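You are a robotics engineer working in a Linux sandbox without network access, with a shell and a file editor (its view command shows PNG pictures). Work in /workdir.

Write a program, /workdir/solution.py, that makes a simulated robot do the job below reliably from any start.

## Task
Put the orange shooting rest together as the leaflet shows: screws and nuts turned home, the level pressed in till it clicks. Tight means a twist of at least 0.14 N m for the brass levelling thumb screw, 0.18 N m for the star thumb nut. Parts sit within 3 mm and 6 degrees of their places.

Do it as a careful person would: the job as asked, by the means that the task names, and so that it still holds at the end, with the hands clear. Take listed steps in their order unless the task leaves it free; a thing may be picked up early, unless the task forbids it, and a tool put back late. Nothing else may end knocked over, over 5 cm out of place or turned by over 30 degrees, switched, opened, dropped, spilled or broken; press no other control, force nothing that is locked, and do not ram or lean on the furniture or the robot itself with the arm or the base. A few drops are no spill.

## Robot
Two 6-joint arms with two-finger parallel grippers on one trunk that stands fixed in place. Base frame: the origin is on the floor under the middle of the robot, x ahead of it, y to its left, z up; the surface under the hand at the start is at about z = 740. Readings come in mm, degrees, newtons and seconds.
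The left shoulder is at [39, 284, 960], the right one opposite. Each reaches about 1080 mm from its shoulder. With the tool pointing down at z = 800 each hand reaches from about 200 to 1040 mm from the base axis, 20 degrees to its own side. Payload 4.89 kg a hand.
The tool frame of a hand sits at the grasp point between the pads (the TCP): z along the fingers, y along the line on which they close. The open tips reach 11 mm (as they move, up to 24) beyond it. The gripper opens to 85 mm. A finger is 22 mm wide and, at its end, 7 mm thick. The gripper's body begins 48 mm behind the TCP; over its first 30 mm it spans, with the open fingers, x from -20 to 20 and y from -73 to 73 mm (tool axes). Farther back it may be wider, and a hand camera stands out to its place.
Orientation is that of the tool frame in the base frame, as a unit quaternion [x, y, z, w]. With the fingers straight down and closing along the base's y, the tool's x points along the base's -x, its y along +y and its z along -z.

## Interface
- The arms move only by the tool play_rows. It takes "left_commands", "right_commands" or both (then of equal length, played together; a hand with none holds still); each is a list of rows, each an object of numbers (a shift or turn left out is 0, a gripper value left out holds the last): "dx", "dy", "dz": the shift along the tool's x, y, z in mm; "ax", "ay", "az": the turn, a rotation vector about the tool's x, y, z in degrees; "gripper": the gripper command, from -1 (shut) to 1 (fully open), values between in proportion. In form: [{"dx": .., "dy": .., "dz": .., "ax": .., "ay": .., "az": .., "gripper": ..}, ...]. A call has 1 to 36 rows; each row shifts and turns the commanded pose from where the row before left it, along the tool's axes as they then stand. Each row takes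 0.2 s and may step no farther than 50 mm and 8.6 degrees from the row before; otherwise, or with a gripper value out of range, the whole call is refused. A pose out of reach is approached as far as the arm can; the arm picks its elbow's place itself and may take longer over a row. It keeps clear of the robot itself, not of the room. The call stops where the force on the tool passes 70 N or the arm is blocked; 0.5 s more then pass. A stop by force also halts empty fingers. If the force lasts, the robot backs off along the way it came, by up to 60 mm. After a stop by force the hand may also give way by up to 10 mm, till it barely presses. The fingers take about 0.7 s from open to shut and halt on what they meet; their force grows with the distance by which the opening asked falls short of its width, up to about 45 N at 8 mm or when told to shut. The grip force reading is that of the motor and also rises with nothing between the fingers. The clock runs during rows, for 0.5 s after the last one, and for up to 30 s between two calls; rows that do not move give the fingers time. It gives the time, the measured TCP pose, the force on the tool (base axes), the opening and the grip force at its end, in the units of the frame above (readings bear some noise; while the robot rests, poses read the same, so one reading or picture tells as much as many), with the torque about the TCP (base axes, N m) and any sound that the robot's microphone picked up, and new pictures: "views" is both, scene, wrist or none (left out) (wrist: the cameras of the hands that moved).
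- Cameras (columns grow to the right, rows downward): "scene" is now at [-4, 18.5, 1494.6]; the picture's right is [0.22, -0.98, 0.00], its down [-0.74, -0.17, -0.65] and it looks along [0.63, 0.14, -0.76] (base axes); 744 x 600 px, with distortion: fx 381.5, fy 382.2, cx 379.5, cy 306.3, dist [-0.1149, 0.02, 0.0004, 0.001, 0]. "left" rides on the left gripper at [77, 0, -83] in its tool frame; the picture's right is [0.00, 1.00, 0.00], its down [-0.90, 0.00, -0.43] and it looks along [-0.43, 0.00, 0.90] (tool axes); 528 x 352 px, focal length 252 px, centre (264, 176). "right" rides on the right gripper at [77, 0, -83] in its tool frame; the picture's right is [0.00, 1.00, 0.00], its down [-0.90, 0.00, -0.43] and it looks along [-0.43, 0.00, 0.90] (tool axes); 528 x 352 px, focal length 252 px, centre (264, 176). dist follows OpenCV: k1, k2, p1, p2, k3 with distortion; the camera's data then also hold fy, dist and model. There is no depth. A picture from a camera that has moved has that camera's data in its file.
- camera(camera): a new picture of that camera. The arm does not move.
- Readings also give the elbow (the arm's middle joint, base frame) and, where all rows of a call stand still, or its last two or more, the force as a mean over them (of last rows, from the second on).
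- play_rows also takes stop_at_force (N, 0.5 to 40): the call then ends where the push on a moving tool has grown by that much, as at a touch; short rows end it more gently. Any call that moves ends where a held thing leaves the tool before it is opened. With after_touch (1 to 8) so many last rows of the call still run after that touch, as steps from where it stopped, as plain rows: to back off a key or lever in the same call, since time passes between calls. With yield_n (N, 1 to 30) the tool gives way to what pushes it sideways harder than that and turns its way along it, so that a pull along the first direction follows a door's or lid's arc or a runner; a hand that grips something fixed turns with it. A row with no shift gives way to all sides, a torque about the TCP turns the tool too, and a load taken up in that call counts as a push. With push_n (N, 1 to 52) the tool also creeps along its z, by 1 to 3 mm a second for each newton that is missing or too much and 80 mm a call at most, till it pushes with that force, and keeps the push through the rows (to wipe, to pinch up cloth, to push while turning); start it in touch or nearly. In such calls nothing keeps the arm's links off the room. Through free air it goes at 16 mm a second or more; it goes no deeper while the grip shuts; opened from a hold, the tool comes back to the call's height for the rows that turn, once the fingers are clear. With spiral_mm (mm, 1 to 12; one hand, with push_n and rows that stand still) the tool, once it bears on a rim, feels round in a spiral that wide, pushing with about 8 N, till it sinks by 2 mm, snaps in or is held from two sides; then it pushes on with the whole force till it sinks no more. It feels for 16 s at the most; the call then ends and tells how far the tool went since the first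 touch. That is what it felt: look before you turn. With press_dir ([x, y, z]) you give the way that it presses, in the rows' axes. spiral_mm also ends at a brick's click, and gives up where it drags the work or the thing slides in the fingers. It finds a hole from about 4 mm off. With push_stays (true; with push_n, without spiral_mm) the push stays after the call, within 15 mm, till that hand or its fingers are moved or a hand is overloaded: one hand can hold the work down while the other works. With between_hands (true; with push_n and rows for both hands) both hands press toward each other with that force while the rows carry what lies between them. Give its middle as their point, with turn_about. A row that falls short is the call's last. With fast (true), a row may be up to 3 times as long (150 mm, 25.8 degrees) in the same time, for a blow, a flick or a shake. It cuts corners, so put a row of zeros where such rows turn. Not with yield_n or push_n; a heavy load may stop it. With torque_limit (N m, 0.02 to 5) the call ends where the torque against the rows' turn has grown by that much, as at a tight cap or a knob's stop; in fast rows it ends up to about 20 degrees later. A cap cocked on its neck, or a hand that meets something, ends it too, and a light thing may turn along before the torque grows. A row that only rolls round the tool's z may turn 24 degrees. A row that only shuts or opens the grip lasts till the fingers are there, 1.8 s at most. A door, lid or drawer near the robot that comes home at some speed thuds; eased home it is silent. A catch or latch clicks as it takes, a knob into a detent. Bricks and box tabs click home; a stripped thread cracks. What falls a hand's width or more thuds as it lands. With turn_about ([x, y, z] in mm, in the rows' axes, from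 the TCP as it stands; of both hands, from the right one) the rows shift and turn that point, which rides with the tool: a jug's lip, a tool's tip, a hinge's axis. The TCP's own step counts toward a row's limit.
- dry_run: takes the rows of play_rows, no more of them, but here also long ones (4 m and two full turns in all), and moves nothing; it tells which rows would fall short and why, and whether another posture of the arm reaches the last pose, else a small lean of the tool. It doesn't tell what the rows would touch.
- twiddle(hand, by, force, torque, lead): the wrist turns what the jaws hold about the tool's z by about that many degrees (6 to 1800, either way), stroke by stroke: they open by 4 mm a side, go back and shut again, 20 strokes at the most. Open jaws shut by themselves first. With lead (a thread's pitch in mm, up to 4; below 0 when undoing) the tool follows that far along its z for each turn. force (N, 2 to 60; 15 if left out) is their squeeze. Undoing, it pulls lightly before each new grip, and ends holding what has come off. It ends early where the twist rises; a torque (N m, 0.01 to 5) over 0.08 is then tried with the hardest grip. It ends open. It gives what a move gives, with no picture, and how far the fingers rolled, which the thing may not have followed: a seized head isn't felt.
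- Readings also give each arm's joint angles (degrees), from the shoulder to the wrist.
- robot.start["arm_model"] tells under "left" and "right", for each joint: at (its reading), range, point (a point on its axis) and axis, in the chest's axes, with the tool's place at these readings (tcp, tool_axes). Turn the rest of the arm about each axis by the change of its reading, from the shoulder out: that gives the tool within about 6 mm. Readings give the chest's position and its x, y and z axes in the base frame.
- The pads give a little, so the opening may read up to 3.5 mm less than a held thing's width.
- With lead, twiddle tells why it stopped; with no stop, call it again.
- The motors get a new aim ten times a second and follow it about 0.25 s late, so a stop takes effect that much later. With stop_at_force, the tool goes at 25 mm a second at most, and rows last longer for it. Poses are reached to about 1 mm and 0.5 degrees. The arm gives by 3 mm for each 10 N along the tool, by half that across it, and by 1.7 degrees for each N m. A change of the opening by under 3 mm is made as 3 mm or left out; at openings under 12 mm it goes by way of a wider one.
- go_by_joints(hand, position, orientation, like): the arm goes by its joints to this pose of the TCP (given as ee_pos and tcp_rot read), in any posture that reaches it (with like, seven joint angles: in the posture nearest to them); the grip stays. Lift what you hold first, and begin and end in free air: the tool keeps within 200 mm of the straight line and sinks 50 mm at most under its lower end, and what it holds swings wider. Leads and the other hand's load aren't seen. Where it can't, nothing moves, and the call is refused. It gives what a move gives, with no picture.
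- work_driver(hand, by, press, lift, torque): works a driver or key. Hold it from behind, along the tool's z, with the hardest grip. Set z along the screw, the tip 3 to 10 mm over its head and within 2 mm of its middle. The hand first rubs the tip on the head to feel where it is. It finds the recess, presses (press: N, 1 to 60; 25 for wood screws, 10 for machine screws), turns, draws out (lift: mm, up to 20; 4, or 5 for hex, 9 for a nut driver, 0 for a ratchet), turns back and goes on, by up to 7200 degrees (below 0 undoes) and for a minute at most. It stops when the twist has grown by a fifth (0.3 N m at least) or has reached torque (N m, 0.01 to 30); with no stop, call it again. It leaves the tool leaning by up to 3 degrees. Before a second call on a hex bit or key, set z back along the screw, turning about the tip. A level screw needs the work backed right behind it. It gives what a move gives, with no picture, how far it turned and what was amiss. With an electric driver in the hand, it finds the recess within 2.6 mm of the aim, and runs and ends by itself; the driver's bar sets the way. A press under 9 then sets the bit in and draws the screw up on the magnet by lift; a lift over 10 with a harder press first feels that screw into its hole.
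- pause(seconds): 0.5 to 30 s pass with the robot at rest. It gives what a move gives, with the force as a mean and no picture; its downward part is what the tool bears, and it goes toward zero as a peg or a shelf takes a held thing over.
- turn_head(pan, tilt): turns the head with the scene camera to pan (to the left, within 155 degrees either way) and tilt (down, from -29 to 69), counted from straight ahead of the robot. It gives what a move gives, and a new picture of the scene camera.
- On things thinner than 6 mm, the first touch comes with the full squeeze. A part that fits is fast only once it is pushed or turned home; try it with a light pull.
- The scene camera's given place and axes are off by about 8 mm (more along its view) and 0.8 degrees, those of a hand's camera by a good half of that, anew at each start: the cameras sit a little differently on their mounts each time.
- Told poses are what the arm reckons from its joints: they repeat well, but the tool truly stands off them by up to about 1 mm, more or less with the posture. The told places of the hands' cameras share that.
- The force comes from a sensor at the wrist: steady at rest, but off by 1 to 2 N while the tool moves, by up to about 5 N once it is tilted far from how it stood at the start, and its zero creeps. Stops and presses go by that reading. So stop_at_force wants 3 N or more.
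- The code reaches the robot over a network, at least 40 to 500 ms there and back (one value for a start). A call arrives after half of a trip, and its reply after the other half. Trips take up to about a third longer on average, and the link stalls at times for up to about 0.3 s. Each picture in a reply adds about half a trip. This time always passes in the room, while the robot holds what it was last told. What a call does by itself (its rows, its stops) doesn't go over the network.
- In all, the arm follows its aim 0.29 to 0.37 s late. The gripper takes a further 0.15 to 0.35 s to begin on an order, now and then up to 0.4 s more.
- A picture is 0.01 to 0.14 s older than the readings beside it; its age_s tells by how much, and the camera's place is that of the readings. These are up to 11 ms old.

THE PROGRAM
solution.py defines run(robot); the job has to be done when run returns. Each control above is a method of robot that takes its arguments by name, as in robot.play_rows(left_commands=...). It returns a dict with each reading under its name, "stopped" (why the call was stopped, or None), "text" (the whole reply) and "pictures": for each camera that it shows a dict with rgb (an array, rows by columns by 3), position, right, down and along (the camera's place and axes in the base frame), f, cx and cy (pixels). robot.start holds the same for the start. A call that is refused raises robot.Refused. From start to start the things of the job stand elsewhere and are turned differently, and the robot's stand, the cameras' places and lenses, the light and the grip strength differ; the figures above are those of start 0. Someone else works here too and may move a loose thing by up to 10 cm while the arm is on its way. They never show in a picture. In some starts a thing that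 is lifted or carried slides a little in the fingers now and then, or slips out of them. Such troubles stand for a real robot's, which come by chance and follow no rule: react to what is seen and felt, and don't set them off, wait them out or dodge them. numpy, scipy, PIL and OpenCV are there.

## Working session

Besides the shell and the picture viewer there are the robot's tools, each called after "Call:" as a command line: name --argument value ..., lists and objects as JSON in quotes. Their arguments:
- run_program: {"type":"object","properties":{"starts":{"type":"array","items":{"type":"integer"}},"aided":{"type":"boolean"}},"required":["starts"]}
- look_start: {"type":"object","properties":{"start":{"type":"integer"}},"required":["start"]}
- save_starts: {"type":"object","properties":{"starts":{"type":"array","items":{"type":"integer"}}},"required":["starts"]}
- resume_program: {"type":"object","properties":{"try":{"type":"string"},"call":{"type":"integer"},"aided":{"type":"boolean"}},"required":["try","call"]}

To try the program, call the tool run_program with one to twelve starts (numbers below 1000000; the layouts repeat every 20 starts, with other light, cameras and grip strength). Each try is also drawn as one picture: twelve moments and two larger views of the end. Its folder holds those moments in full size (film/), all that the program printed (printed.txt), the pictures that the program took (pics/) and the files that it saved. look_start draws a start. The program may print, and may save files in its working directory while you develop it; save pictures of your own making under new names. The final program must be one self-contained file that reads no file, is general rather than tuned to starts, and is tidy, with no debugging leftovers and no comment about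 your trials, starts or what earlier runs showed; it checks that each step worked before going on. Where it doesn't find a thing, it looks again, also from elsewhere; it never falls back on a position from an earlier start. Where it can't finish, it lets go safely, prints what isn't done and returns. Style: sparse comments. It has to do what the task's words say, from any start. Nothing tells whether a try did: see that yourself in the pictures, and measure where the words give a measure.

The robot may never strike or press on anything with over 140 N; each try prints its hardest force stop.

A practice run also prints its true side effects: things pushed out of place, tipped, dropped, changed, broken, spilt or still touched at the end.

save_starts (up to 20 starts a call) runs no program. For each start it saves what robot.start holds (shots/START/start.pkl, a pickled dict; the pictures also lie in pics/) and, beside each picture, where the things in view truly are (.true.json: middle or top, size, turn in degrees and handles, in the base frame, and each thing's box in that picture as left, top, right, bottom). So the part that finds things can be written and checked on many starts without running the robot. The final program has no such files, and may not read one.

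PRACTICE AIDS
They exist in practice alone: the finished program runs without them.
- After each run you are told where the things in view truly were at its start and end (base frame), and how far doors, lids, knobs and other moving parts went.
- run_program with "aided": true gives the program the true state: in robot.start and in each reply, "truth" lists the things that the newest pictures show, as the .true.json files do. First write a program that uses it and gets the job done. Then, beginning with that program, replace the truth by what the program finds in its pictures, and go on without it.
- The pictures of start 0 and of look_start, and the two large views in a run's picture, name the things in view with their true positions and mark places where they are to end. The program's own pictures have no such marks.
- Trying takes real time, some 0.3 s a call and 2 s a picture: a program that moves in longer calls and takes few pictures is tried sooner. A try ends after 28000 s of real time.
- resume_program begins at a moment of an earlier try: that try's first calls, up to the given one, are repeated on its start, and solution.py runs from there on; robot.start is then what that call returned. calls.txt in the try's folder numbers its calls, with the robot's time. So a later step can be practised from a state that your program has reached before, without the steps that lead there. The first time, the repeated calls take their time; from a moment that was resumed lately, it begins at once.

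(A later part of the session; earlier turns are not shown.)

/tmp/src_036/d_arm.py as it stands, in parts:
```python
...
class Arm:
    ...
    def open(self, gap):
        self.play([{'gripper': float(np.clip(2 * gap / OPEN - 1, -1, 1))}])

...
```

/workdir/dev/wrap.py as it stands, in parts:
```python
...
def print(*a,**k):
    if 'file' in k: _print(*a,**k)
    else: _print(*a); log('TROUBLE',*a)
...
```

```bash
cd /workdir && cat > /tmp/sp.py <<'EOF'
import glob,re
for f in sorted(glob.glob('runs/02[6-9]_*/log.txt')+glob.glob('runs/03[0134]_*/log.txt')):
    L=open(f).read().split('\n'); part=''
    for i,l in enumerate(L):
        if ' MOVE ' in l: part=l.split()[3]
        if 'spiral_mm' in l:
            hs=[x.split()[3:] for x in L[i-4:i+4] if ' height ' in x]
            went=re.search(r'first touch: (\[[^]]*\])',l); nxt=[x for x in L[i:i+14] if ' guide ' in x][:1]
            print(f[5:17],l.split()[0],part,hs,went and went.group(1),re.sub(' +',' ',nxt[0].split('guide')[1]) if nxt else '',('drag' in l)*'DRAG')
EOF
python /tmp/sp.py; awk '{d=$2-p; p=$2; if($4=="play_rows"&&d>12) printf "%s:%d(%.0fs) ",$1,$2,d; if($4=="twiddle") printf "T%s ",$1}' runs/036_start514/calls.txt
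```

```text
026_start100 116 screw [['25.5', '7.5', '25'], ['25.4'], ['7.8']] [-2.3, -2.3, -17.5]  [-1.8 -1.5 0. ] [ 0. 0. -2.3]  
026_start100 163 screw [['25.7', '7.5', '25'], ['25.5'], ['8.3']] [0.2, -0.3, -16.5]  [0.2 0. 0.1] [ 0. -0. 0.1]  
026_start100 546 nut [['12.2', '5.5', '13.6'], ['11.4'], ['4.3']] [0.7, -4.9, -7.2]  
026_start104 669 pin [['18.1', '0', '19'], ['17.1'], ['13.8']] [0.2, -0.2, -3.3]  [-0.4 -2.6 0.3] [0. 0. 0.5] q 0.71 
026_start104 678 pin [['16.1', '0.0', '18'], ['14.3'], ['-5.5']] [0.2, 0.0, -2.4]  [-0.4 -2.6 0.3] [0. 0. 0.5] q 0.71 
026_start105 119 screw [['24.1', '7.5', '25'], ['24.2'], ['6.7']] [0.0, -1.8, -17.3]  [ 0.1 -0.4 0.2] [0. 0. 0.3]  
026_start109 124 screw [['25.9', '7.5', '25'], ['25.9'], ['8.4']] [-2.1, 1.1, -17.2]  [-0.8 0.5 -0.7] [-0. -0.1 -0. ]  
026_start109 379 level [['7.0', '2.5', '7.5'], ['7.0'], ['2.5']] [-0.4, 0.1, -4.7]  [0.3 0.1 0.1] [-0. 0. -0.1]  
026_start114 167 screw [['25.4', '7.5', '25'], ['25.4'], ['7.7']] [0.3, 2.3, -17.2]  [-0.1 1.8 -0.3] [ 0. -0.1 -1.7]  
026_start114 384 cradle [['33.1', '0', '30'], ['32.9'], ['3.0'], ['2.8']] [-0.5, 3.7, -29.8]  [0.3 0.1 0.2] [-0. 0. -0.]  
026_start114 640 nut [['11.2', '5.5', '13.6'], ['10.0'], ['3.1']] [0.0, -4.5, -6.9]  
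026_start117 121 screw [['26.7', '7.5', '25'], ['26.6'], ['9.0']] [-2.4, -0.4, -17.5]  [-0.5 0.1 -0.3] [ 0.1 0. -0. ]  
026_start117 173 screw [['24.1', '7.5', '25'], ['24.1'], ['6.7']] [-1.9, 0.0, -17.0]  [-0.4 0. 0.2] [-0. -0.1 -0.2]  
027_start101 577 washer [['2.9', '0.0', '5'], ['2.8'], ['2.4']] [-1.1, -1.2, -0.4]  [-0.5 0.6 0.3] [ 0. -0. 0.3] q 0.67 
027_start103 263 screw [['26.8', '7.5', '25'], ['26.9'], ['9.4']] [-2.5, 0.6, -17.3]  [-0.7 0.1 0.6] [-0. -0.1 -0.1]  
027_start103 513 washer [['12.5', '5.6', '16.6'], ['11.7'], ['-0.6']] [1.7, 3.5, -12.5]  [ 0.4 -0.1 1. ] [ 0.2 0. -0.3]  
027_start106 188 screw [['25.9', '7.5', '25'], ['24.3'], ['9.1']] [-0.2, 0.2, -0.1]  [-0.1 0.5 -0.1] [ 0. -0.1 -0. ]  
027_start106 484 washer [['2.7', '0.0', '5'], ['2.6'], ['2.6']] [-0.6, -0.6, 0.1]  [0.1 0.2 0. ] [-0. -0. 0.4] q 0.66 
027_start106 552 washer [['3.9', '0.0', '5'], ['3.5'], ['3.4']] [0.1, 1.8, -0.1]  [-0.1 -0.1 0.1] [-0. -0. -0.] q 0.67 
027_start107 140 screw [['24.6', '7.5', '25'], ['24.5'], ['6.9']] [2.5, 0.8, -17.9]  [1. 0.9 0.1] [0. 0. 0.6]  
027_start110 462 column [['48.2', '0', '48'], ['48.1'], ['1.0']] [-0.5, 0.7, -47.1]  [0. 0.1 0.2] [ 0. 0. -0.]  
027_start111 149 screw [['24.3', '7.5', '25'], ['24.3'], ['6.8']] [-2.2, -0.5, -17.1]  [-1.3 0.2 0. ] [ 0. 0. -0.2]  
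027_start112 246 screw [['26.4', '7.5', '25'], ['26.4'], ['9.0']] [-0.7, -0.6, -17.1]  [-0.1 -0.4 -0.3] [ 0. -0.1 0.1]  
027_start112 378 column [['52.6', '0', '48'], ['52.6'], ['5.7'], ['5.5']] [-2.7, 1.3, -47.0]  [ 0.1 -0.1 0.3] [0. 0. 0.]  
027_start112 741 cradle [['30.1', '0', '30'], ['30.0'], ['29.7']] [0.2, 0.0, -0.3]  [-0.6 -0.8 0.3] [ 0. -0. 0.] q 0.71 
027_start112 999 nut [['12.7', '5.5', '13.6'], ['10.7'], ['4.2']] [3.2, 0.0, 0.3]  
027_start113 72 screw [['24.5', '7.5', '25'], ['24.5'], ['6.5']] [-3.9, -0.1, -17.9]  [-2.1 0.2 -0.6] [-0.1 -0. -0.2]  
027_start113 142 screw [['25.0', '7.5', '25'], ['25.0'], ['6.5']] [-1.9, -1.0, -17.9]  [-1. -0.7 0.7] [ 0. 0. -0.5]  
028_start101 81  [['6.0', '0.0', '5'], ['5.6'], ['-1.4']] [0.6, -1.1, -7.0]  
030_start115 191 screw [['25.7', '7.5', '25'], ['20.3'], ['8.7']] [-0.4, -0.2, -0.3]  [ 0.2 0.1 -0.3] [ 0. -0.1 -0.1]  
030_start115 444 cradle [['29.0', '0', '30'], ['28.9'], ['0.5']] [-1.4, 0.3, 0.0]  [-0. -0. -0.] [-0. 0. -0.]  
030_start119 337 screw [['25.6', '7.5', '25'], ['25.5'], ['7.8']] [-3.1, -1.7, -17.5]  [-2.3 -1.5 -0.2] [-0. -0.1 0.4]  
030_start126 639 washer [['16.6', '5.6', '16.6'], ['16.2'], ['3.7']] [-0.1, -0.6, -12.5]  [-0.2 -0.2 0.5] [ 0.1 -0. 0.1]  
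030_start130 123 screw [['25.2', '7.5', '25'], ['25.2'], ['7.9']] [2.7, 1.3, -17.2]  [ 1.2 0.1 -0.2] [0. 0. 0.6]  
030_start131 149 screw [['25.0', '7.5', '25'], ['25.0'], ['7.5']] [-0.3, -0.4, -16.8]  [ 0.2 -0. 0. ] [0. 0. 0.3]  
031_start140 73 screw [['25.6', '7.5', '25'], ['25.5'], ['8.4']] [1.4, 1.3, -17.1]  [ 0. 0.7 -0.7] [-0.1 0. -0.5]  
031_start142 79 screw [['25.4', '7.5', '25'], ['25.4'], ['7.6']] [-1.9, 0.1, -17.2]  [-1.4 0.3 -0.2] [-0. 0. 0.6]  
031_start142 496 nut [['10.3', '5.5', '13.6'], ['9.5'], ['2.6']] [3.8, 2.7, -6.5]  
031_start142 545 nut [['11.6', '5.5', '13.6'], ['10.7'], ['3.8']] [-2.7, -4.2, -6.9]  
031_start143 72 screw [['25.5', '7.5', '25'], ['21.1'], ['8.4']] [-0.1, 0.0, -0.3]  [-0.9 0.2 0.2] [-0.1 0. 0.4]  
031_start143 569 nut [['10.8', '5.5', '13.6'], ['9.7'], ['2.3']] [1.6, -4.9, -7.4]  
031_start144 683 pin [['17.4', '0', '19'], ['16.3'], ['14.7']] [0.4, -0.1, -1.5]  [ 0.1 0.5 -0.2] [ 0. 0. -0.2] q 0.72 
031_start145 121 screw [['24.9', '7.5', '25'], ['24.9'], ['6.6']] [-2.4, -3.9, -18.2]  [-0.8 -1. 0.2] [ 0. 0. -0.1]  
031_start147 196 screw [['24.8', '7.5', '25'], ['24.8'], ['7.2']] [0.5, 0.6, -17.3]  [ 0.8 0.5 -0.6] [ 0. -0. 0.]  
031_start148 300 level [['7.7', '2.5', '7.5'], ['7.2'], ['2.2']] [-2.7, 1.7, -0.4]  [-2.4 1.3 0.1] [ 0.1 0. -0.4]  
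033_start215 147 column [['48.3', '0', '48'], ['42.5'], ['0.6']] [-1.6, 0.7, -0.3]  [-1.3 0.7 0.1] [ 0. -0. 0.4]  
034_start200 116 screw [['24.7', '7.5', '25'], ['19.5'], ['7.6']] [-5.5, 1.3, -0.9]  [-5.8 -0.4 0. ] [ 0.1 0. -2.1]  
034_start301 142 screw [['24.6', '7.5', '25'], ['24.6'], ['7.1']] [-1.5, -2.4, -17.4]  [-0.8 -1.9 -0.3] [ 0. -0. 0.6]  
034_start301 241 screw [['25.9', '7.5', '25'], ['25.9'], ['8.5']] [-1.4, 0.1, -17.2]  [-0.3 0.6 -0.5] [-0. -0.1 -0.1]  
034_start305 75 screw [['25.9', '7.5', '25'], ['25.8'], ['8.7']] [-0.8, 0.3, -17.4]  [-0.4 0.2 0.3] [-0. 0. 0.2]  
034_start310 528 washer [['10.2', '5.6', '16.6'], ['10.0'], ['1.6']] [-1.0, 0.5, -8.4]  [-1.4 -1. -0.5] [ 0. -0.1 -1.3]  
034_start315 194 screw [['26.5', '7.5', '25'], ['26.5'], ['9.1']] [-1.1, 0.6, -17.2]  [ 0. 0.8 -0.1] [ 0. -0. -0.1]  
034_start315 1043 pin [['18.2', '0', '19'], ['17.6'], ['-2.5']] [3.1, 3.3, -20.0]  [0. 0.5 0.5] [-0.1 0.1 0.4]  
034_start318 122 screw [['24.3', '7.5', '25'], ['24.3'], ['6.5']] [1.9, -0.2, -17.9]  [ 0.7 -0.1 -0.8] [ 0. -0.1 2.1]  
47:98(21s) T82 T83 T84 T130 T131 T132 165:686(17s) T182 T184 T186 T530 T532 T533 T535 T536 T538 T540 T542 T544 T546 T612 T614 T615 T617 T619 T621 T623 T625 T627 T629 
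```

```bash
cd /workdir && md5sum solution.py /tmp/final_036.py && wc -l solution.py && grep -n "def leave" -A 75 src/g_job.py
```

```text
13f443197e9293e31319d0eb6e628ca5  solution.py
13f443197e9293e31319d0eb6e628ca5  /tmp/final_036.py
2122 solution.py
142:    def leave(self, arm, place, tool, checked=True):
143-        """Carries the held part to a place and lowers it into it, by feel."""
144-        part = arm.held
145-
146-        def above(height):
147-            return shift(z=height) @ part.kind.nearest(place.pose, tool @ arm.hold) @ inv(arm.hold)
148-
149-        arm.failures.append(tool)
150-        hover = max(place.depth + 8, lift_height(part, place.pose, self.world, 6))
151-        arm.travel(above(hover))
152-        for _ in range(3 * checked):
153-            view = arm.look()
154-            if not self.check_hold(arm, view):
155-                break
156-            arm.failures.pop()
157-            tool = self.rethink(arm, [place])[1]
158-            arm.failures.append(tool)
159-            arm.feel(Z, [3] * 3)
160-            arm.travel(above(hover))
161-        if place.parent and checked:
162-            self.align(place, [view])
163-        arm.settle(above(place.depth + 3))
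164-        arm.feel(-Z, [0.7] * 9 + [1.2] * int(place.depth / 1.2 + 10))
165-        trace('height', arm.height_over(place), place.drop, place.depth)
166-        rim = max(place.depth - 7, place.drop + 2.5) if place.depth else np.inf
167-        if arm.height_over(place) > rim:
168-            arm.push(8, 6)
169-            trace('height', arm.height_over(place))
170-        if arm.height_over(place) > rim:
171-            arm.push(8, spiral_mm=4)
172-            trace('height', arm.height_over(place))
173-        if place.depth and place.drop + 2.5 < arm.height_over(place) < rim:
174-            arm.push(7, 8, yield_n=2)
175-            trace('height', arm.height_over(place))
176-        if place.depth and not -7 < arm.height_over(place) <= rim:
177-            arm.line(shift(z=hover - arm.height_over(place)) @ arm.pose, 5)
178-            raise Trouble('the %s did not go in' % part.name)
179-        arm.failures.pop()
180-
181-    def recover(self):
182-        """Leaves both hands empty; a part that is still held is set down."""
183-        for arm, attempt in itertools.product(self.arms, range(3)):
184-            try:
185-                if arm.held:
186-                    part = arm.held
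187-                    part.put(arm.pose @ arm.hold)
188-                    spot = free_spots(part, self.world, [part.centre])[0]
189-                    places = headings(part.kind, part.pose, spot, 9)
190-                    if attempt == 0:
191-                        places += stopovers(part, self.world, part.centre)
192-                    if attempt < 2:
193-                        self.leave(arm, *self.rethink(arm, places), checked=False)
194-                    else:
195-                        arm.feel(-Z, [2] * 150)
196-                    self.let_go(arm)
197-            except Trouble as trouble:
198-                print('Could not set a part down, because %s.' % trouble)
199-
200-    def in_the_way(self, move):
201-        ends = (move.take[None], False), (move.leave[None], move.place.turned)
202-        for other in self.world.parts:
203-            if other is not move.part and not other.fast and other.solids:
204-                if min(hand_room(move.arm, tools, move.grip, 40, turned, other.solids) for tools, turned in ends) < 2:
205-                    return other
206-        return None
207-
208-    def clear_for(self, move, waiting):
209-        """Puts aside a loose part that hinders the move; tells whether there was one."""
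210-        other = self.in_the_way(move)
211-        trace('move', move, other)
212-        if other is None or other in waiting:
213-            return False
214-        if not other.views:
215-            self.lookout.find(other)
216-        if self.in_the_way(move) is other:
217-            places = [place for place in stopovers(other, self.world, other.centre)
```

```bash
cd /workdir && sed -n 1,520p solution.py
```

```text
"""Puts the shooting rest together, step by step as its leaflet shows.

Lengths are in mm, angles in degrees, poses are 4 x 4 matrices in the robot's base frame.
Parts are found by fitting solid models of them to pictures from the hand cameras.
"""
import contextlib
import copy
import functools
import itertools
import re

import cv2
import numpy as np
from numpy.lib.stride_tricks import sliding_window_view
from scipy import ndimage
from scipy.spatial.transform import Rotation

X, Y, Z = np.eye(3)


# ---------------------------------------------------------------- geometry

def norm(v):
    return np.linalg.norm(v, axis=-1)


def unit(v):
    v = np.asarray(v, float)
    return v / np.maximum(norm(v), 1e-9)[..., None]


def shift(x=0.0, y=0.0, z=0.0):
    T = np.eye(4)
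    T[:3, 3] = x, y, z
    return T


def turn(axis, degrees=1.0):
    T = np.eye(4)
    T[:3, :3] = cv2.Rodrigues(np.radians(degrees) * np.asarray(axis, float))[0]
    return T


def inv(T):
    out = np.eye(4)
    out[:3, :3] = T[:3, :3].T
    out[:3, 3] = -T[:3, 3] @ T[:3, :3]
    return out


def apply(T, points):
    return np.asarray(points, float) @ T[:3, :3].T + T[:3, 3]


def placed(T, point):
    out = T.copy()
    out[:3, 3] = point
    return out


def rigid(T):
    """The pose with its axes made exactly square and of unit length."""
    u, _, vt = np.linalg.svd(T[:3, :3])
    out = shift(*T[:3, 3])
    out[:3, :3] = u @ vt
    return out


def rotvec(T):
    return Rotation.from_matrix(T[:3, :3]).as_rotvec(degrees=True)


def angle(a, b):
    return np.degrees(np.arccos(np.clip(np.sum(unit(a) * unit(b), axis=-1), -1, 1)))


def swing(a, b):
    """The least rotation that takes direction a to direction b."""
    axis = np.cross(a, b)
    if norm(axis) < 1e-6:
        axis = np.cross(a, X if abs(unit(a)[0]) < 0.9 else Y)
    return turn(unit(axis), angle(a, b))


def circle(radius, x=0.0, y=0.0, sides=None):
    sides = sides or (16 if radius < 5.3 else 28)
    a = 2 * np.pi * np.arange(sides) / sides
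    radius *= 2 / (1 + np.cos(np.pi / sides))
    return np.c_[x + radius * np.cos(a), y + radius * np.sin(a)]


def rectangle(x0, x1, y0, y1):
    return np.array([(x0, y0), (x1, y0), (x1, y1), (x0, y1)], float)


def level(outline, z):
    return np.c_[outline, np.full(len(outline), float(z))]


def spaced(a, b, step):
    n = int(norm(b - a) / step + 0.63) or 1
    return a + (b - a) * ((np.arange(n) + 0.5) / n)[:, None]


class Solid:
    """A convex piece between two outlines with matching corners."""

    def __init__(self, low, high, tone):
        self.low, self.high, self.tone = np.asarray(low, float), np.asarray(high, float), tone
        self.corners = np.vstack([self.low, self.high])
        self.centre = self.corners.mean(0)
        self.radius = norm(self.corners - self.centre).max()
        self.least, self.most = self.corners.min(0), self.corners.max(0)
        next_low, next_high = np.roll(self.low, -1, 0), np.roll(self.high, -1, 0)
        sides = np.cross(next_high - self.low, self.high - next_low)
        caps = [np.cross(self.low, next_low).sum(0), np.cross(self.high, next_high).sum(0)]
        middles = np.vstack([(self.low + next_high) / 2, self.low.mean(0), self.high.mean(0)])
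        normals = unit(np.vstack([sides, *caps]))
        self.normals = normals * np.sign(np.sum(normals * (middles - self.centre), 1))[:, None]
        self.offsets = np.sum(self.normals * middles, 1)

    def moved(self, T):
        return Solid(apply(T, self.low), apply(T, self.high), self.tone)

    def edges(self):
        n = len(self.low)
        for i in range(n):
            j = (i + 1) % n
            yield self.low[i], self.low[j], self.normals[i], self.normals[n]
            yield self.high[i], self.high[j], self.normals[i], self.normals[n + 1]
            yield self.low[j], self.high[j], self.normals[i], self.normals[j]

    def skin(self, step):
        """Rows of point, normal and area, spread over the surface."""
        n, rows = len(self.low), []
        for i in range(n):
            j = (i + 1) % n
            a = spaced(self.low[i], self.low[j], step)
            b = self.high[i] + (self.high[j] - self.high[i]) * ((np.arange(len(a)) + 0.5) / len(a))[:, None]
            points = np.vstack([spaced(p, q, step) for p, q in zip(a, b)])
            area = norm(np.cross(self.high[j] - self.low[i], self.high[i] - self.low[j])) / 2
            rows.append(np.c_[points, np.tile([*self.normals[i], area / len(points)], (len(points), 1))])
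        for outline, normal in ((self.low, self.normals[n]), (self.high, self.normals[n + 1])):
            u = unit(outline[1] - outline[0])
            v = np.cross(normal, u)
            us, vs = (outline - outline[0]) @ u, (outline - outline[0]) @ v
            grid = spaced(us.min() * u, us.max() * u, step)[:, None] + spaced(vs.min() * v, vs.max() * v, step)
            points = outline[0] + grid.reshape(-1, 3)
            area = np.ptp(us) * np.ptp(vs) / len(points)
            points = points[(points @ self.normals.T - self.offsets).max(1) < 0.01]
            rows.append(np.c_[points, np.tile([*normal, area], (len(points), 1))])
        return np.vstack(rows)


def prism(outline, z0, z1, tone):
    return Solid(level(outline, z0), level(outline, z1), tone)


def box(x0, x1, y0, y1, z0, z1, tone):
    return prism(rectangle(x0, x1, y0, y1), z0, z1, tone)


def rod(radius, z0, z1, tone, x=0.0, y=0.0):
    return prism(circle(radius, x, y), z0, z1, tone)


def slab(outline, y0, y1, tone):
    """An outline in the x-z plane, drawn out along y."""
    return prism(np.asarray(outline, float), -y1, -y0, tone).moved(turn(X, 90))


class Mark:
    """The rim of a hole, or a patch of colour, on a face that looks up (or down)."""

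    def __init__(self, outline, z, tone=None, up=1):
        self.points, self.normal, self.tone = level(outline, z), Z * up, tone

    def covers(self, points):
        sides = np.cross(np.roll(self.points, -1, 0) - self.points, Z)
        inside = (points @ sides.T - np.sum(sides * self.points, 1)).max(1) < 0
        return inside & (abs(points[:, 2] - self.points[0, 2]) < 0.05)


class Shape:
    """A union of solids, with samples of its edges and of its surface.

    `contrast` tells how plainly its edges show in pictures.
    """

    def __init__(self, solids, marks=(), step=2.5, contrast=1.0):
        self.solids, self.marks, self.step, self.contrast = solids, marks, step, contrast
        self.normals = np.vstack([s.normals for s in solids]).astype(np.float32)
        self.offsets = np.concatenate([s.offsets for s in solids]).astype(np.float32)
        self.firsts = np.cumsum([0] + [len(s.offsets) for s in solids[:-1]])
        self.corners = np.vstack([s.corners for s in solids])
        self.centre = np.average([s.centre for s in solids], 0, [np.prod(s.most - s.least) for s in solids])
        self.radius = norm(self.corners - self.centre).max()

    def distance(self, points):
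        """Signed distance to the surface; it reads short beside corners."""
        beyond = self.normals @ points.T.astype(np.float32) - self.offsets[:, None]
        return np.min([part.max(0) for part in np.split(beyond, self.firsts[1:])], axis=0)

    def hides(self, points, eye):
        room = self.offsets[:, None] - 0.2 - self.normals @ points.T.astype(np.float32)
        rate = self.normals @ (eye - points).T.astype(np.float32)
        rate[abs(rate) < 1e-6] = 1e-6
        at = room / rate
        enter = np.maximum.reduceat(np.where(rate < 0, at, 0), self.firsts)
        leave = np.minimum.reduceat(np.where(rate > 0, at, 1), self.firsts)
        return (leave > np.maximum(enter, 0)).any(0)

    def edges(self):
        """Rows of point, tangent, the normals of both faces, length and sharpness."""
        lines = [edge for s in self.solids for edge in s.edges()]
        count = len(lines)
        for m in self.marks:
            lines += [(a, b, m.normal, m.normal) for a, b in zip(m.points, np.roll(m.points, -1, 0))]
        rows = []
        for i, (a, b, n1, n2) in enumerate(lines):
            points = spaced(a, b, self.step)
            rest = [*unit(b - a), *n1, *n2, norm(b - a) / len(points), i >= count or n1 @ n2 < 0.82]
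            rows.append(np.c_[points, np.tile(rest, (len(points), 1))])
        rows = np.vstack(rows)
        p, n1, n2 = rows[:, :3], rows[:, 6:9], rows[:, 9:12]
        past1, past2, outside = (self.distance(p + 0.3 * d) < 0 for d in (n1 - n2, n2 - n1, n1 + n2))
        crease = outside & (past1 ^ past2) & (self.distance(p) > -0.1)
        free = ~outside & ~past1 & ~past2
        return rows[crease | free | (norm(n1 - n2) < 1e-6) & ~outside]

    def skin(self):
        """Rows of point, normal and area, and the tone at each."""
        rows = [s.skin(self.step * 1.3) for s in self.solids]
        tones = np.concatenate([np.full(len(r), s.tone, object) for r, s in zip(rows, self.solids)])
        rows = np.vstack(rows)
        for m in self.marks:
            tones[m.covers(rows[:, :3])] = m.tone
        keep = self.distance(rows[:, :3] + 0.3 * rows[:, 3:6]) > 0
        return rows[keep], tones[keep]

    def edges_from(self, eye):
        rows = self.edges
        ray = eye - rows[:, :3]
        front1, front2 = np.sum(ray * rows[:, 6:9], 1) > 0, np.sum(ray * rows[:, 9:12], 1) > 0
        rows = rows[(front1 ^ front2) | front1 & (rows[:, 13] > 0)]
        return rows[~self.hides(rows[:, :3], eye)]


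def moved(solids, T):
    return [s.moved(T) for s in solids]


def clearance(points, solids, within):
    """Distance of each point from the solids, counted up to `within`."""
    flat = points.reshape(-1, 3).T
    out = np.full(flat.shape[1], float(within))
    least, most = flat.min(1) - within, flat.max(1) + within
    for s in solids:
        if (s.least < most).all() and (s.most > least).all():
            near = np.nonzero(flat[2] < s.most[2] + within)[0]
            for k in (0, 1):
                near = near[abs(flat[k, near] - (s.least[k] + s.most[k]) / 2) < (s.most[k] - s.least[k]) / 2 + within]
            out[near] = np.minimum(out[near], (s.normals @ flat[:, near] - s.offsets[:, None]).max(0))
    return out.reshape(points.shape[:-1])


def carried(poses, points):
    """The points at each of the poses."""
    return points @ poses[:, :3, :3].transpose(0, 2, 1) + poses[:, None, :3, 3]


# ---------------------------------------------------------------- the hand

CAMERA = shift(77, 0, -83) @ turn(Y, -25.5) @ turn(Z, 90)
DOWN = turn(Y, 180)
OPEN = 85.0


def tip_reach(gap):
    """How far the finger tips reach beyond the TCP."""
    return np.sqrt(57.5 ** 2 - (gap / 2 - 5.7) ** 2) - 33


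def link(a, b, half):
    along = unit(np.subtract(b, a)) * half
    across = np.array([-along[1], along[0]])
    return [a - 0.7 * along - across, b + 0.7 * along - across, b + 0.7 * along + across, a - 0.7 * along + across]


@functools.cache
def hand_model(gap):
    """The solids of the fingers and of the rest of the hand, in the tool frame."""
    tip, y = tip_reach(gap), gap / 2
    pivot = np.array([y + 7.5, tip - 44.5])
    knuckle = pivot + (18, -6.5)
    crank = np.arctan2(pivot[1] + 77.5, pivot[0] - 13.2) - 0.99
    elbow = np.array([30.6 + 31.7 * np.cos(crank), -83.5 + 31.7 * np.sin(crank)])

    def pair(outline, half):
        return [slab([(k * a, b) for a, b in outline], -half, half, 'black').moved(turn(Z, 90)) for k in (1, -1)]

    fingers = pair(rectangle(y, y + 7.5, tip - 37.5, tip), 11)
    fingers += pair([(y + 7, tip - 3), (y + 12, tip - 3), (y + 14, tip - 20), (y + 14, tip - 40), (y + 7, tip - 40)], 8)
    body = pair(link(np.array([13.2, -77.5]), pivot, 6), 19.5) + pair(link(pivot, knuckle, 6), 13.5)
    body += pair(link(knuckle, elbow, 6), 13.5) + pair(link(np.array([30.6, -83.5]), elbow, 6), 9)
    body += [Solid(level(rectangle(-16, 16, -42, 42), -80), level(rectangle(-16, 16, -20, 20), -48), 'black'),
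             box(-16, 16, -42, 42, -98, -80, 'black'), box(-55, -20, -17, 17, -122, -83, 'black'),
             box(-16, 16, -16, 16, -28, 0, 'black').moved(CAMERA), rod(39, -190, -96, 'black')]
    return fingers, body


@functools.cache
def hand_points(gap):
    """Surface samples of the hand, and the room that each one needs."""
    fingers, body = hand_model(gap)
    fine = np.vstack([Shape(fingers, step=5).skin[0][:, :3], Shape(fingers, step=4).edges[:, :3],
                      fingers[0].corners, fingers[1].corners])
    coarse = np.vstack([s.skin(14)[::1 if len(s.low) < 9 else 2, :3] for s in body] + [s.corners for s in body])
    return np.vstack([fine, coarse]), np.r_[np.zeros(len(fine)), np.full(len(coarse), 4.0)]


# ---------------------------------------------------------------- the bench, in the frame of the tripod base

TABLE = -12.0
FEET = [(125 * np.cos(a), 125 * np.sin(a)) for a in np.radians([60, -60, 180])]
FOOT_TOP, LEVEL_X, LEVEL_TOP, HUB_TOP, POST_TOP = 26.0, -75.0, 43.5, 56.0, 72.0
RACK_HOLES, RACK_TOP = [(-145, 265), (-145, 327.5), (-145, 390)], 34.0
# Where a part stands in its holder and how deep, and the tilts at which it can be laid down.
STANDS = {'ring': [(-45, 215, 10, 5)], 'wheel': [(-35, 345, 8, 6)], 'pin': [(85, 345, 5.5, 18)],
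          'column': [(75, 220, 3.5, 50.5)], 'washer': [(-80, -385, 12, 5), (-135, -385, 12, 5)],
          'screw': [(x, y, 4, 30) for x, y in RACK_HOLES]}
LAYS = {'screw': [72], 'level': [0, 90], 'wheel': [0], 'column': [0, 77], 'cradle': [0], 'jaw': [0, 90, -55],
        'nut': [0, -90], 'bag': [0, 90], 'pin': [87]}

LEG = slab([(20, 3), (117, 3), (117, 20.5), (20, 41.5)], -11.5, 11.5, 'orange')
TRIPOD = Shape(
    [rod(29.8, 3, HUB_TOP, 'orange'), rod(16.7, HUB_TOP, POST_TOP, 'steel')]
    + [rod(11.4, 28, LEVEL_TOP, 'orange', LEVEL_X)] + [rod(15.8, 0, FOOT_TOP, 'orange', x, y) for x, y in FEET]
    + [LEG.moved(turn(Z, a)) for a in (60, -60, 180)],
    [Mark(rectangle(-9.2, 9.2, -9.2, 9.2), POST_TOP), Mark(circle(5.3, LEVEL_X), LEVEL_TOP)]
    + [Mark(circle(4.3, x, y), FOOT_TOP) for x, y in FEET], step=3.5)
HOLDERS = Shape(
    [box(-159.8, -130.2, 245.2, 409.8, 0, RACK_TOP, 'wood'), box(-133.8, -116.2, 151.2, 168.8, 0, 12, 'wood'),
     box(57.2, 92.8, 202.2, 237.8, 0, 54, 'wood'), box(73.2, 96.8, 333.2, 356.8, 0, 23.5, 'wood')]
    + [box(-2.3, 45.3, y - 6, y + 6, 0, 35, 'wood') for y in (-260, -380)]
    + [rod(2.6, 0, 11, 'wood', -135, y) for y in (-70, 70)],
    [Mark(circle(4.4, x, y), RACK_TOP) for x, y in RACK_HOLES]
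    + [Mark(circle(5.4, -125, 160), 12), Mark(rectangle(65.3, 84.7, 210.3, 229.7), 54)], step=3.5)
POSTS = ([rod(21, 0, 10, 'wood', -45, 215), rod(16, 10, 15, 'wood', -45, 215),
          rod(21, 0, 8, 'wood', -35, 345), rod(16, 8, 14, 'wood', -35, 345)]
         + [rod(r, 0, top, 'wood', x, -385) for x in (-80, -135) for r, top in ((5.8, 12), (3, 17))])
BOARD = box(-178, 128, -428, 428, TABLE, -0.5, 'wood')
MAT = box(-177, 127, -427, 427, -1, 0, 'board')
TOP = box(-440, 370, -490, 1400, TABLE - 60, TABLE, 'wood')
LEAFLET = slab([(137, TABLE), (340, TABLE), (310, 260), (294, 260)], -290, 290, None)
SURROUNDINGS = [box(-180, 130, 438, 1400, TABLE, 2, None), box(-110, 130, 505, 1400, TABLE, 110, None),
                box(15, 55, 452, 505, TABLE, 135, None), box(70, 125, 480, 505, TABLE, 100, None),
                slab([(135, TABLE), (340, TABLE), (290, 260), (268, 260), (135, 0)], 580, 1400, None),
                box(385, 500, -2000, 2000, -750, 1500, None)]


# ---------------------------------------------------------------- the parts

def spins(count):
    return [turn(Z, 360 * k / count) for k in range(count)]


class Grip:
    """The tool's pose in a part's frame when the pads close on `width` at `point`.

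    They close along `across`; the fingers lean by `lean` from the part's -z, reach `depth` past the point
    and stand `aside` from it.
    """

    def __init__(self, point, across, width, depth, lean, aside, flip, cost):
        self.width, self.lean, self.cost, self.point = width, lean, cost, np.array(point, float)
        self.opening, self.axial = min(round(width) + 13, 85), lean == 0 and point[2] > 20
        self.flat = lean == 0 and 0 < point[2] - depth < 2.1
        self.pose = (shift(*point) @ turn(Z, across - 90) @ DOWN @ turn(Y, lean)
                     @ shift(aside, 0, depth - tip_reach(width)) @ turn(Z, flip))

    def cramped(self, aside):
        """The same grip for a tight spot: opened less, and moved aside."""
        grip = copy.copy(self)
        grip.opening, grip.pose = round(self.width) + 7, self.pose @ shift(aside)
        grip.axial, grip.cost = self.axial and not aside, self.cost + abs(aside) / 4
        return grip


def grips(point, across, width, depth, leans=range(-165, 181, 15), cost=0.0, asides=(0,)):
    return [Grip(point, across, width, depth, lean, aside, flip, cost + abs(aside) / 4)
            for lean in leans for aside in asides for flip in (0, 180) if lean or not aside]


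def end_grips(point, width, depth, cost, leans=(0,)):
    """Grips that close along the part's z axis."""
    found = grips((0, 0, 0), 90, width, depth, leans, cost)
    for grip in found:
        grip.pose, grip.point = shift(*point) @ turn(X, 90) @ grip.pose, np.array(point, float)
    return found


class Kind:
    """A sort of part: its shape, its symmetry, how it can lie and how it can be held."""

    def __init__(self, name, solids, marks, symmetry, rests, holds, wobble=28, contrast=1.0):
        self.name, self.symmetry, self.holds = name, np.array(symmetry), holds
        self.shape = Shape(solids, marks, 2.0 if Shape(solids).radius < 40 else 3.0, contrast)
        self.rough = Shape(solids, marks, step=max(3.0, self.shape.radius / 9))
        self.rests, self.wobble = rests, wobble
        self.spins = self.symmetry[:1] if name == 'wheel' else self.symmetry
        self.hull = np.vstack(carried(np.array(spins(24 if name == 'nut' else 1)), self.shape.corners))

    def admits(self, grip):
        """Whether the open hand can come in without touching the part."""
        points, needs = hand_points(grip.opening)
        way = np.array([grip.pose @ shift(z=-back) for back in (0, 8, 20, 35)])
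        return (clearance(carried(way, points), self.shape.solids, 8) - needs / 2).min() > 0.3

    def grips(self):
        return list(filter(self.admits, self.holds))

    def cramped_grips(self):
        return list(filter(self.admits, [grip.cramped(aside) for grip in self.holds for aside in (0, -3, 3)]))

    def points(self):
        return np.vstack([self.rough.edges[:, :3], self.rough.skin[0][:, :3]])

    def nearest(self, place, pose):
        """The place, spun by the part's symmetry to lie nearest to the pose."""
        if len(self.symmetry) == 24:
            return placed(swing(pose[:3, 2], place[:3, 2]) @ pose, place[:3, 3])
        return max(place @ self.symmetry, key=lambda T: np.sum(T[:3, :3] * pose[:3, :3]))

    def resting(self, attitude, spot):
        """The pose in which the part, in this attitude, touches a level surface with its centre over the spot."""
        pose = shift(*spot) @ placed(attitude, 0) @ shift(*-self.shape.centre)
        return shift(z=spot[2] - apply(pose, self.hull)[:, 2].min()) @ pose

    def misfit(self, pose, place):
        """How far, in mm and degrees, a pose is from a place."""
        place = self.nearest(place, pose)
        return norm(apply(pose, self.shape.centre) - apply(place, self.shape.centre)), norm(rotvec(inv(place) @ pose))


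def make_kinds():
    upright, flipped, side = np.eye(4), turn(Y, 180), turn(Y, 90)
    half = range(0, 181, 15)
    star = np.array([(r * np.cos(a), r * np.sin(a)) for k in range(5) for d, r in ((-7, 13.8), (0, 14.4), (7, 13.8))
                     for a in [np.radians(72 * k + d)]])
    spoke = moved([rod(4, 22, 38, 'steel'), rod(6.7, 38, 53.8, 'black')], shift(z=7) @ turn(Y, 90))
    ear = [(21.2, 34.5), (44.2, 34.5), (44.2, 50), (41, 54.5), (32, 54.5), (27, 51)]
    kinds = [
        Kind('base', TRIPOD.solids, TRIPOD.marks, spins(1), [upright], []),
        Kind('holders', HOLDERS.solids, HOLDERS.marks, spins(1), [upright], []),
        Kind('screw', [rod(3.8, 0.5, 30, 'steel'), rod(7.6, 30, 35.7, 'brass'), rod(14.45, 35.7, 46.5, 'brass')], [],
             spins(24), [upright, turn(Y, 72), side, flipped], grips((0, 0, 41), 90, 30, 6, half, asides=(0, 5))
             + grips((0, 0, 18), 90, 7.6, 3, half[7:], 4)
             + end_grips((0, 0, 23.5), 46.5, 5, 2) + end_grips((0, 0, 41), 11, -8.5, 3)),
        Kind('level', [rod(5, 0, 8, 'black'), rod(10.9, 8, 19.2, 'black')], [Mark(circle(9.1), 19.2, 'green')],
             spins(24), [upright, side, turn(Y, 55), flipped], grips((0, 0, 13.5), 90, 22, 4, half, asides=(0, -6, 6))
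             + grips((0, 0, 16), 90, 22, 2.5, half[2:5], 1) + grips((0, 0, 8.5), 90, 22, 2.5, half[8:11], 1)
             + end_grips((0, 0, 9.6), 19.4, 4, 2)),
        Kind('ring', [rod(26.7, 0, 4, 'brass')], [Mark(circle(17.8), 4), Mark(circle(17.8), 0, up=-1)],
             spins(24), [upright], grips((0, 0, 2), 90, 54, 4, half[:4]) + grips((0, 0, 2), 90, 54, 0, [0], 5)),
        Kind('wheel', [rod(25.8, 0, 14, 'steel')] + [s for a in (-90, 30, 150) for s in moved(spoke, turn(Z, a))],
             [Mark(circle(17.8), 14), Mark(circle(17.8), 0, up=-1)], spins(3), [upright],
             [g for a in (0, 120, 240) for g in grips(apply(turn(Z, a), (0, -5, 7)), a, 52, 4.5, range(-30, 31, 15))]),
        Kind('column', [box(-8.7, 8.7, -8.7, 8.7, 0, 93.7, 'steel'), rod(21.8, 50.5, 56.2, 'black')], [],
             spins(4), [upright, turn(Y, 77), turn(Y, 77) @ turn(Z, 45), turn(Y, 109), flipped],
             grips((0, 0, 80), 90, 17.6, 9, half) + grips((0, 0, 18), 90, 17.6, 7, half, 1)
             + [g for a in half[:6] for g in grips((0, 0, 53), a, 44, 6, half[2:10] if a else half, 3 if a else 2)]
             + end_grips((0, 0, 53.35), 5.7, -13.5, 7, half[:6])),
        Kind('cradle', [rod(17.7, 0, 30.3, 'black'), box(-28.4, 28.4, -85.6, 85.6, 30.3, 38, 'black')]
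             + [box(x, x + 2.1, -85.6, 85.6, 38, 41.6, 'black') for x in (26.3, -28.4)]
             + [box(20, 75.8, -7.8, 7.8, 30.3, 34, 'black'), rod(7.7, 30.3, 55.8, 'black', 75.8)]
             + [rod(2.7, 38, 58, 'steel', 0, y) for y in (-68, 68)], [Mark(circle(4.3, 75.8), 55.8)],
             spins(1), [upright, flipped, turn(Y, -90)],
             [g for y, cost in ((23, 0), (-23, 0), (40, 1), (-40, 1)) for g in grips((0, y, 36), 0, 57, 8, cost=cost)]),
        Kind('jaw', [box(-17, 21.5, -24.8, 24.8, 0, 3.4, 'steel'), box(18.2, 21.5, -24.8, 24.8, 3.4, 27.8, 'steel')],
             [Mark(circle(3.2), 3.4, 'hole'), Mark(circle(3.2), 0, 'hole', -1)],
             spins(1), [upright, side, turn(X, 90), turn(X, -90), turn(Y, -146)],
             grips((19.85, 0, 22), 0, 3.4, 5, range(-90, 91, 15)) + grips((19.85, 0, 18), 90, 50, 8, cost=1)
             + grips((-8, 0, 1.7), 90, 50, 3, cost=2) + grips((18, 0, 3), 90, 50, 6, cost=2), contrast=0.8),
        Kind('washer', [rod(9.8, 0, 3, 'white')], [Mark(circle(3.5), 3), Mark(circle(3.5), 0, up=-1)],
             spins(24), [upright, side], grips((0, 0, 1.5), 90, 20, 4.5, half[:5], asides=(0, -6, 6))
             + grips((0, 0, 1.5), 90, 20, -0.5, [0], 5), 42),
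        Kind('nut', [rod(7.1, 0, 21, 'black'), prism(star, 21, 33, 'black')], [],
             spins(5), [upright, turn(Y, -90), turn(Y, -71), flipped],
             grips((0, 0, 27), 0, 28, 3.5, half[:1]) + grips((0, 0, 27), 90, 28, 3, cost=1)
             + grips((0, 0, 7), 90, 14.4, 3, cost=2) + end_grips((0, 0, 16.5), 33, 4, 2)),
        Kind('bag', [box(-44.2, 44.2, -24.4, 24.4, 0, 34.5, 'leather')]
             + [slab([(k * x, z) for x, z in ear], -24.4, 24.4, 'leather') for k in (1, -1)], [],
             spins(2), [upright, turn(X, 90), side, flipped],
             grips((0, 0, 22), 90, 50, 7)
             + [g for x in (-33, 33) for g in grips((x, 0, 46), 90, 50, 7, range(-60, 61, 15), 4)
                + end_grips((x, 0, 27.2), 54.5, 7, 4, range(-165, 181, 15))], 14),
        Kind('pin', [rod(3.9, 0, 59, 'steel'), rod(5.9, 18, 20.5, 'steel'), rod(8.8, 62, 80.2, 'red')]
             + [Solid(level(circle(8.8), z0), level(circle(6), z1), 'red') for z0, z1 in ((62, 59), (80.2, 83.3))], [],
             spins(24), [upright, turn(Y, 87), flipped], grips((0, 0, 72), 90, 18, 7, half)
             + grips((0, 0, 68), 90, 18, 1.5, [45], 2) + grips((0, 0, 70), 90, 18, 3.5, [60], 2), contrast=0.35),
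    ]
    return {k.name: k for k in kinds}


KINDS = make_kinds()


class Part:
    def __init__(self, name, fast=False):
        self.kind, self.name, self.fast = KINDS[name], name, fast
        self.pose, self.former, self.solids, self.views, self.riders = None, None, [], [], []

    def put(self, pose):
        """Sets the pose; whatever sits on the part goes along."""
```

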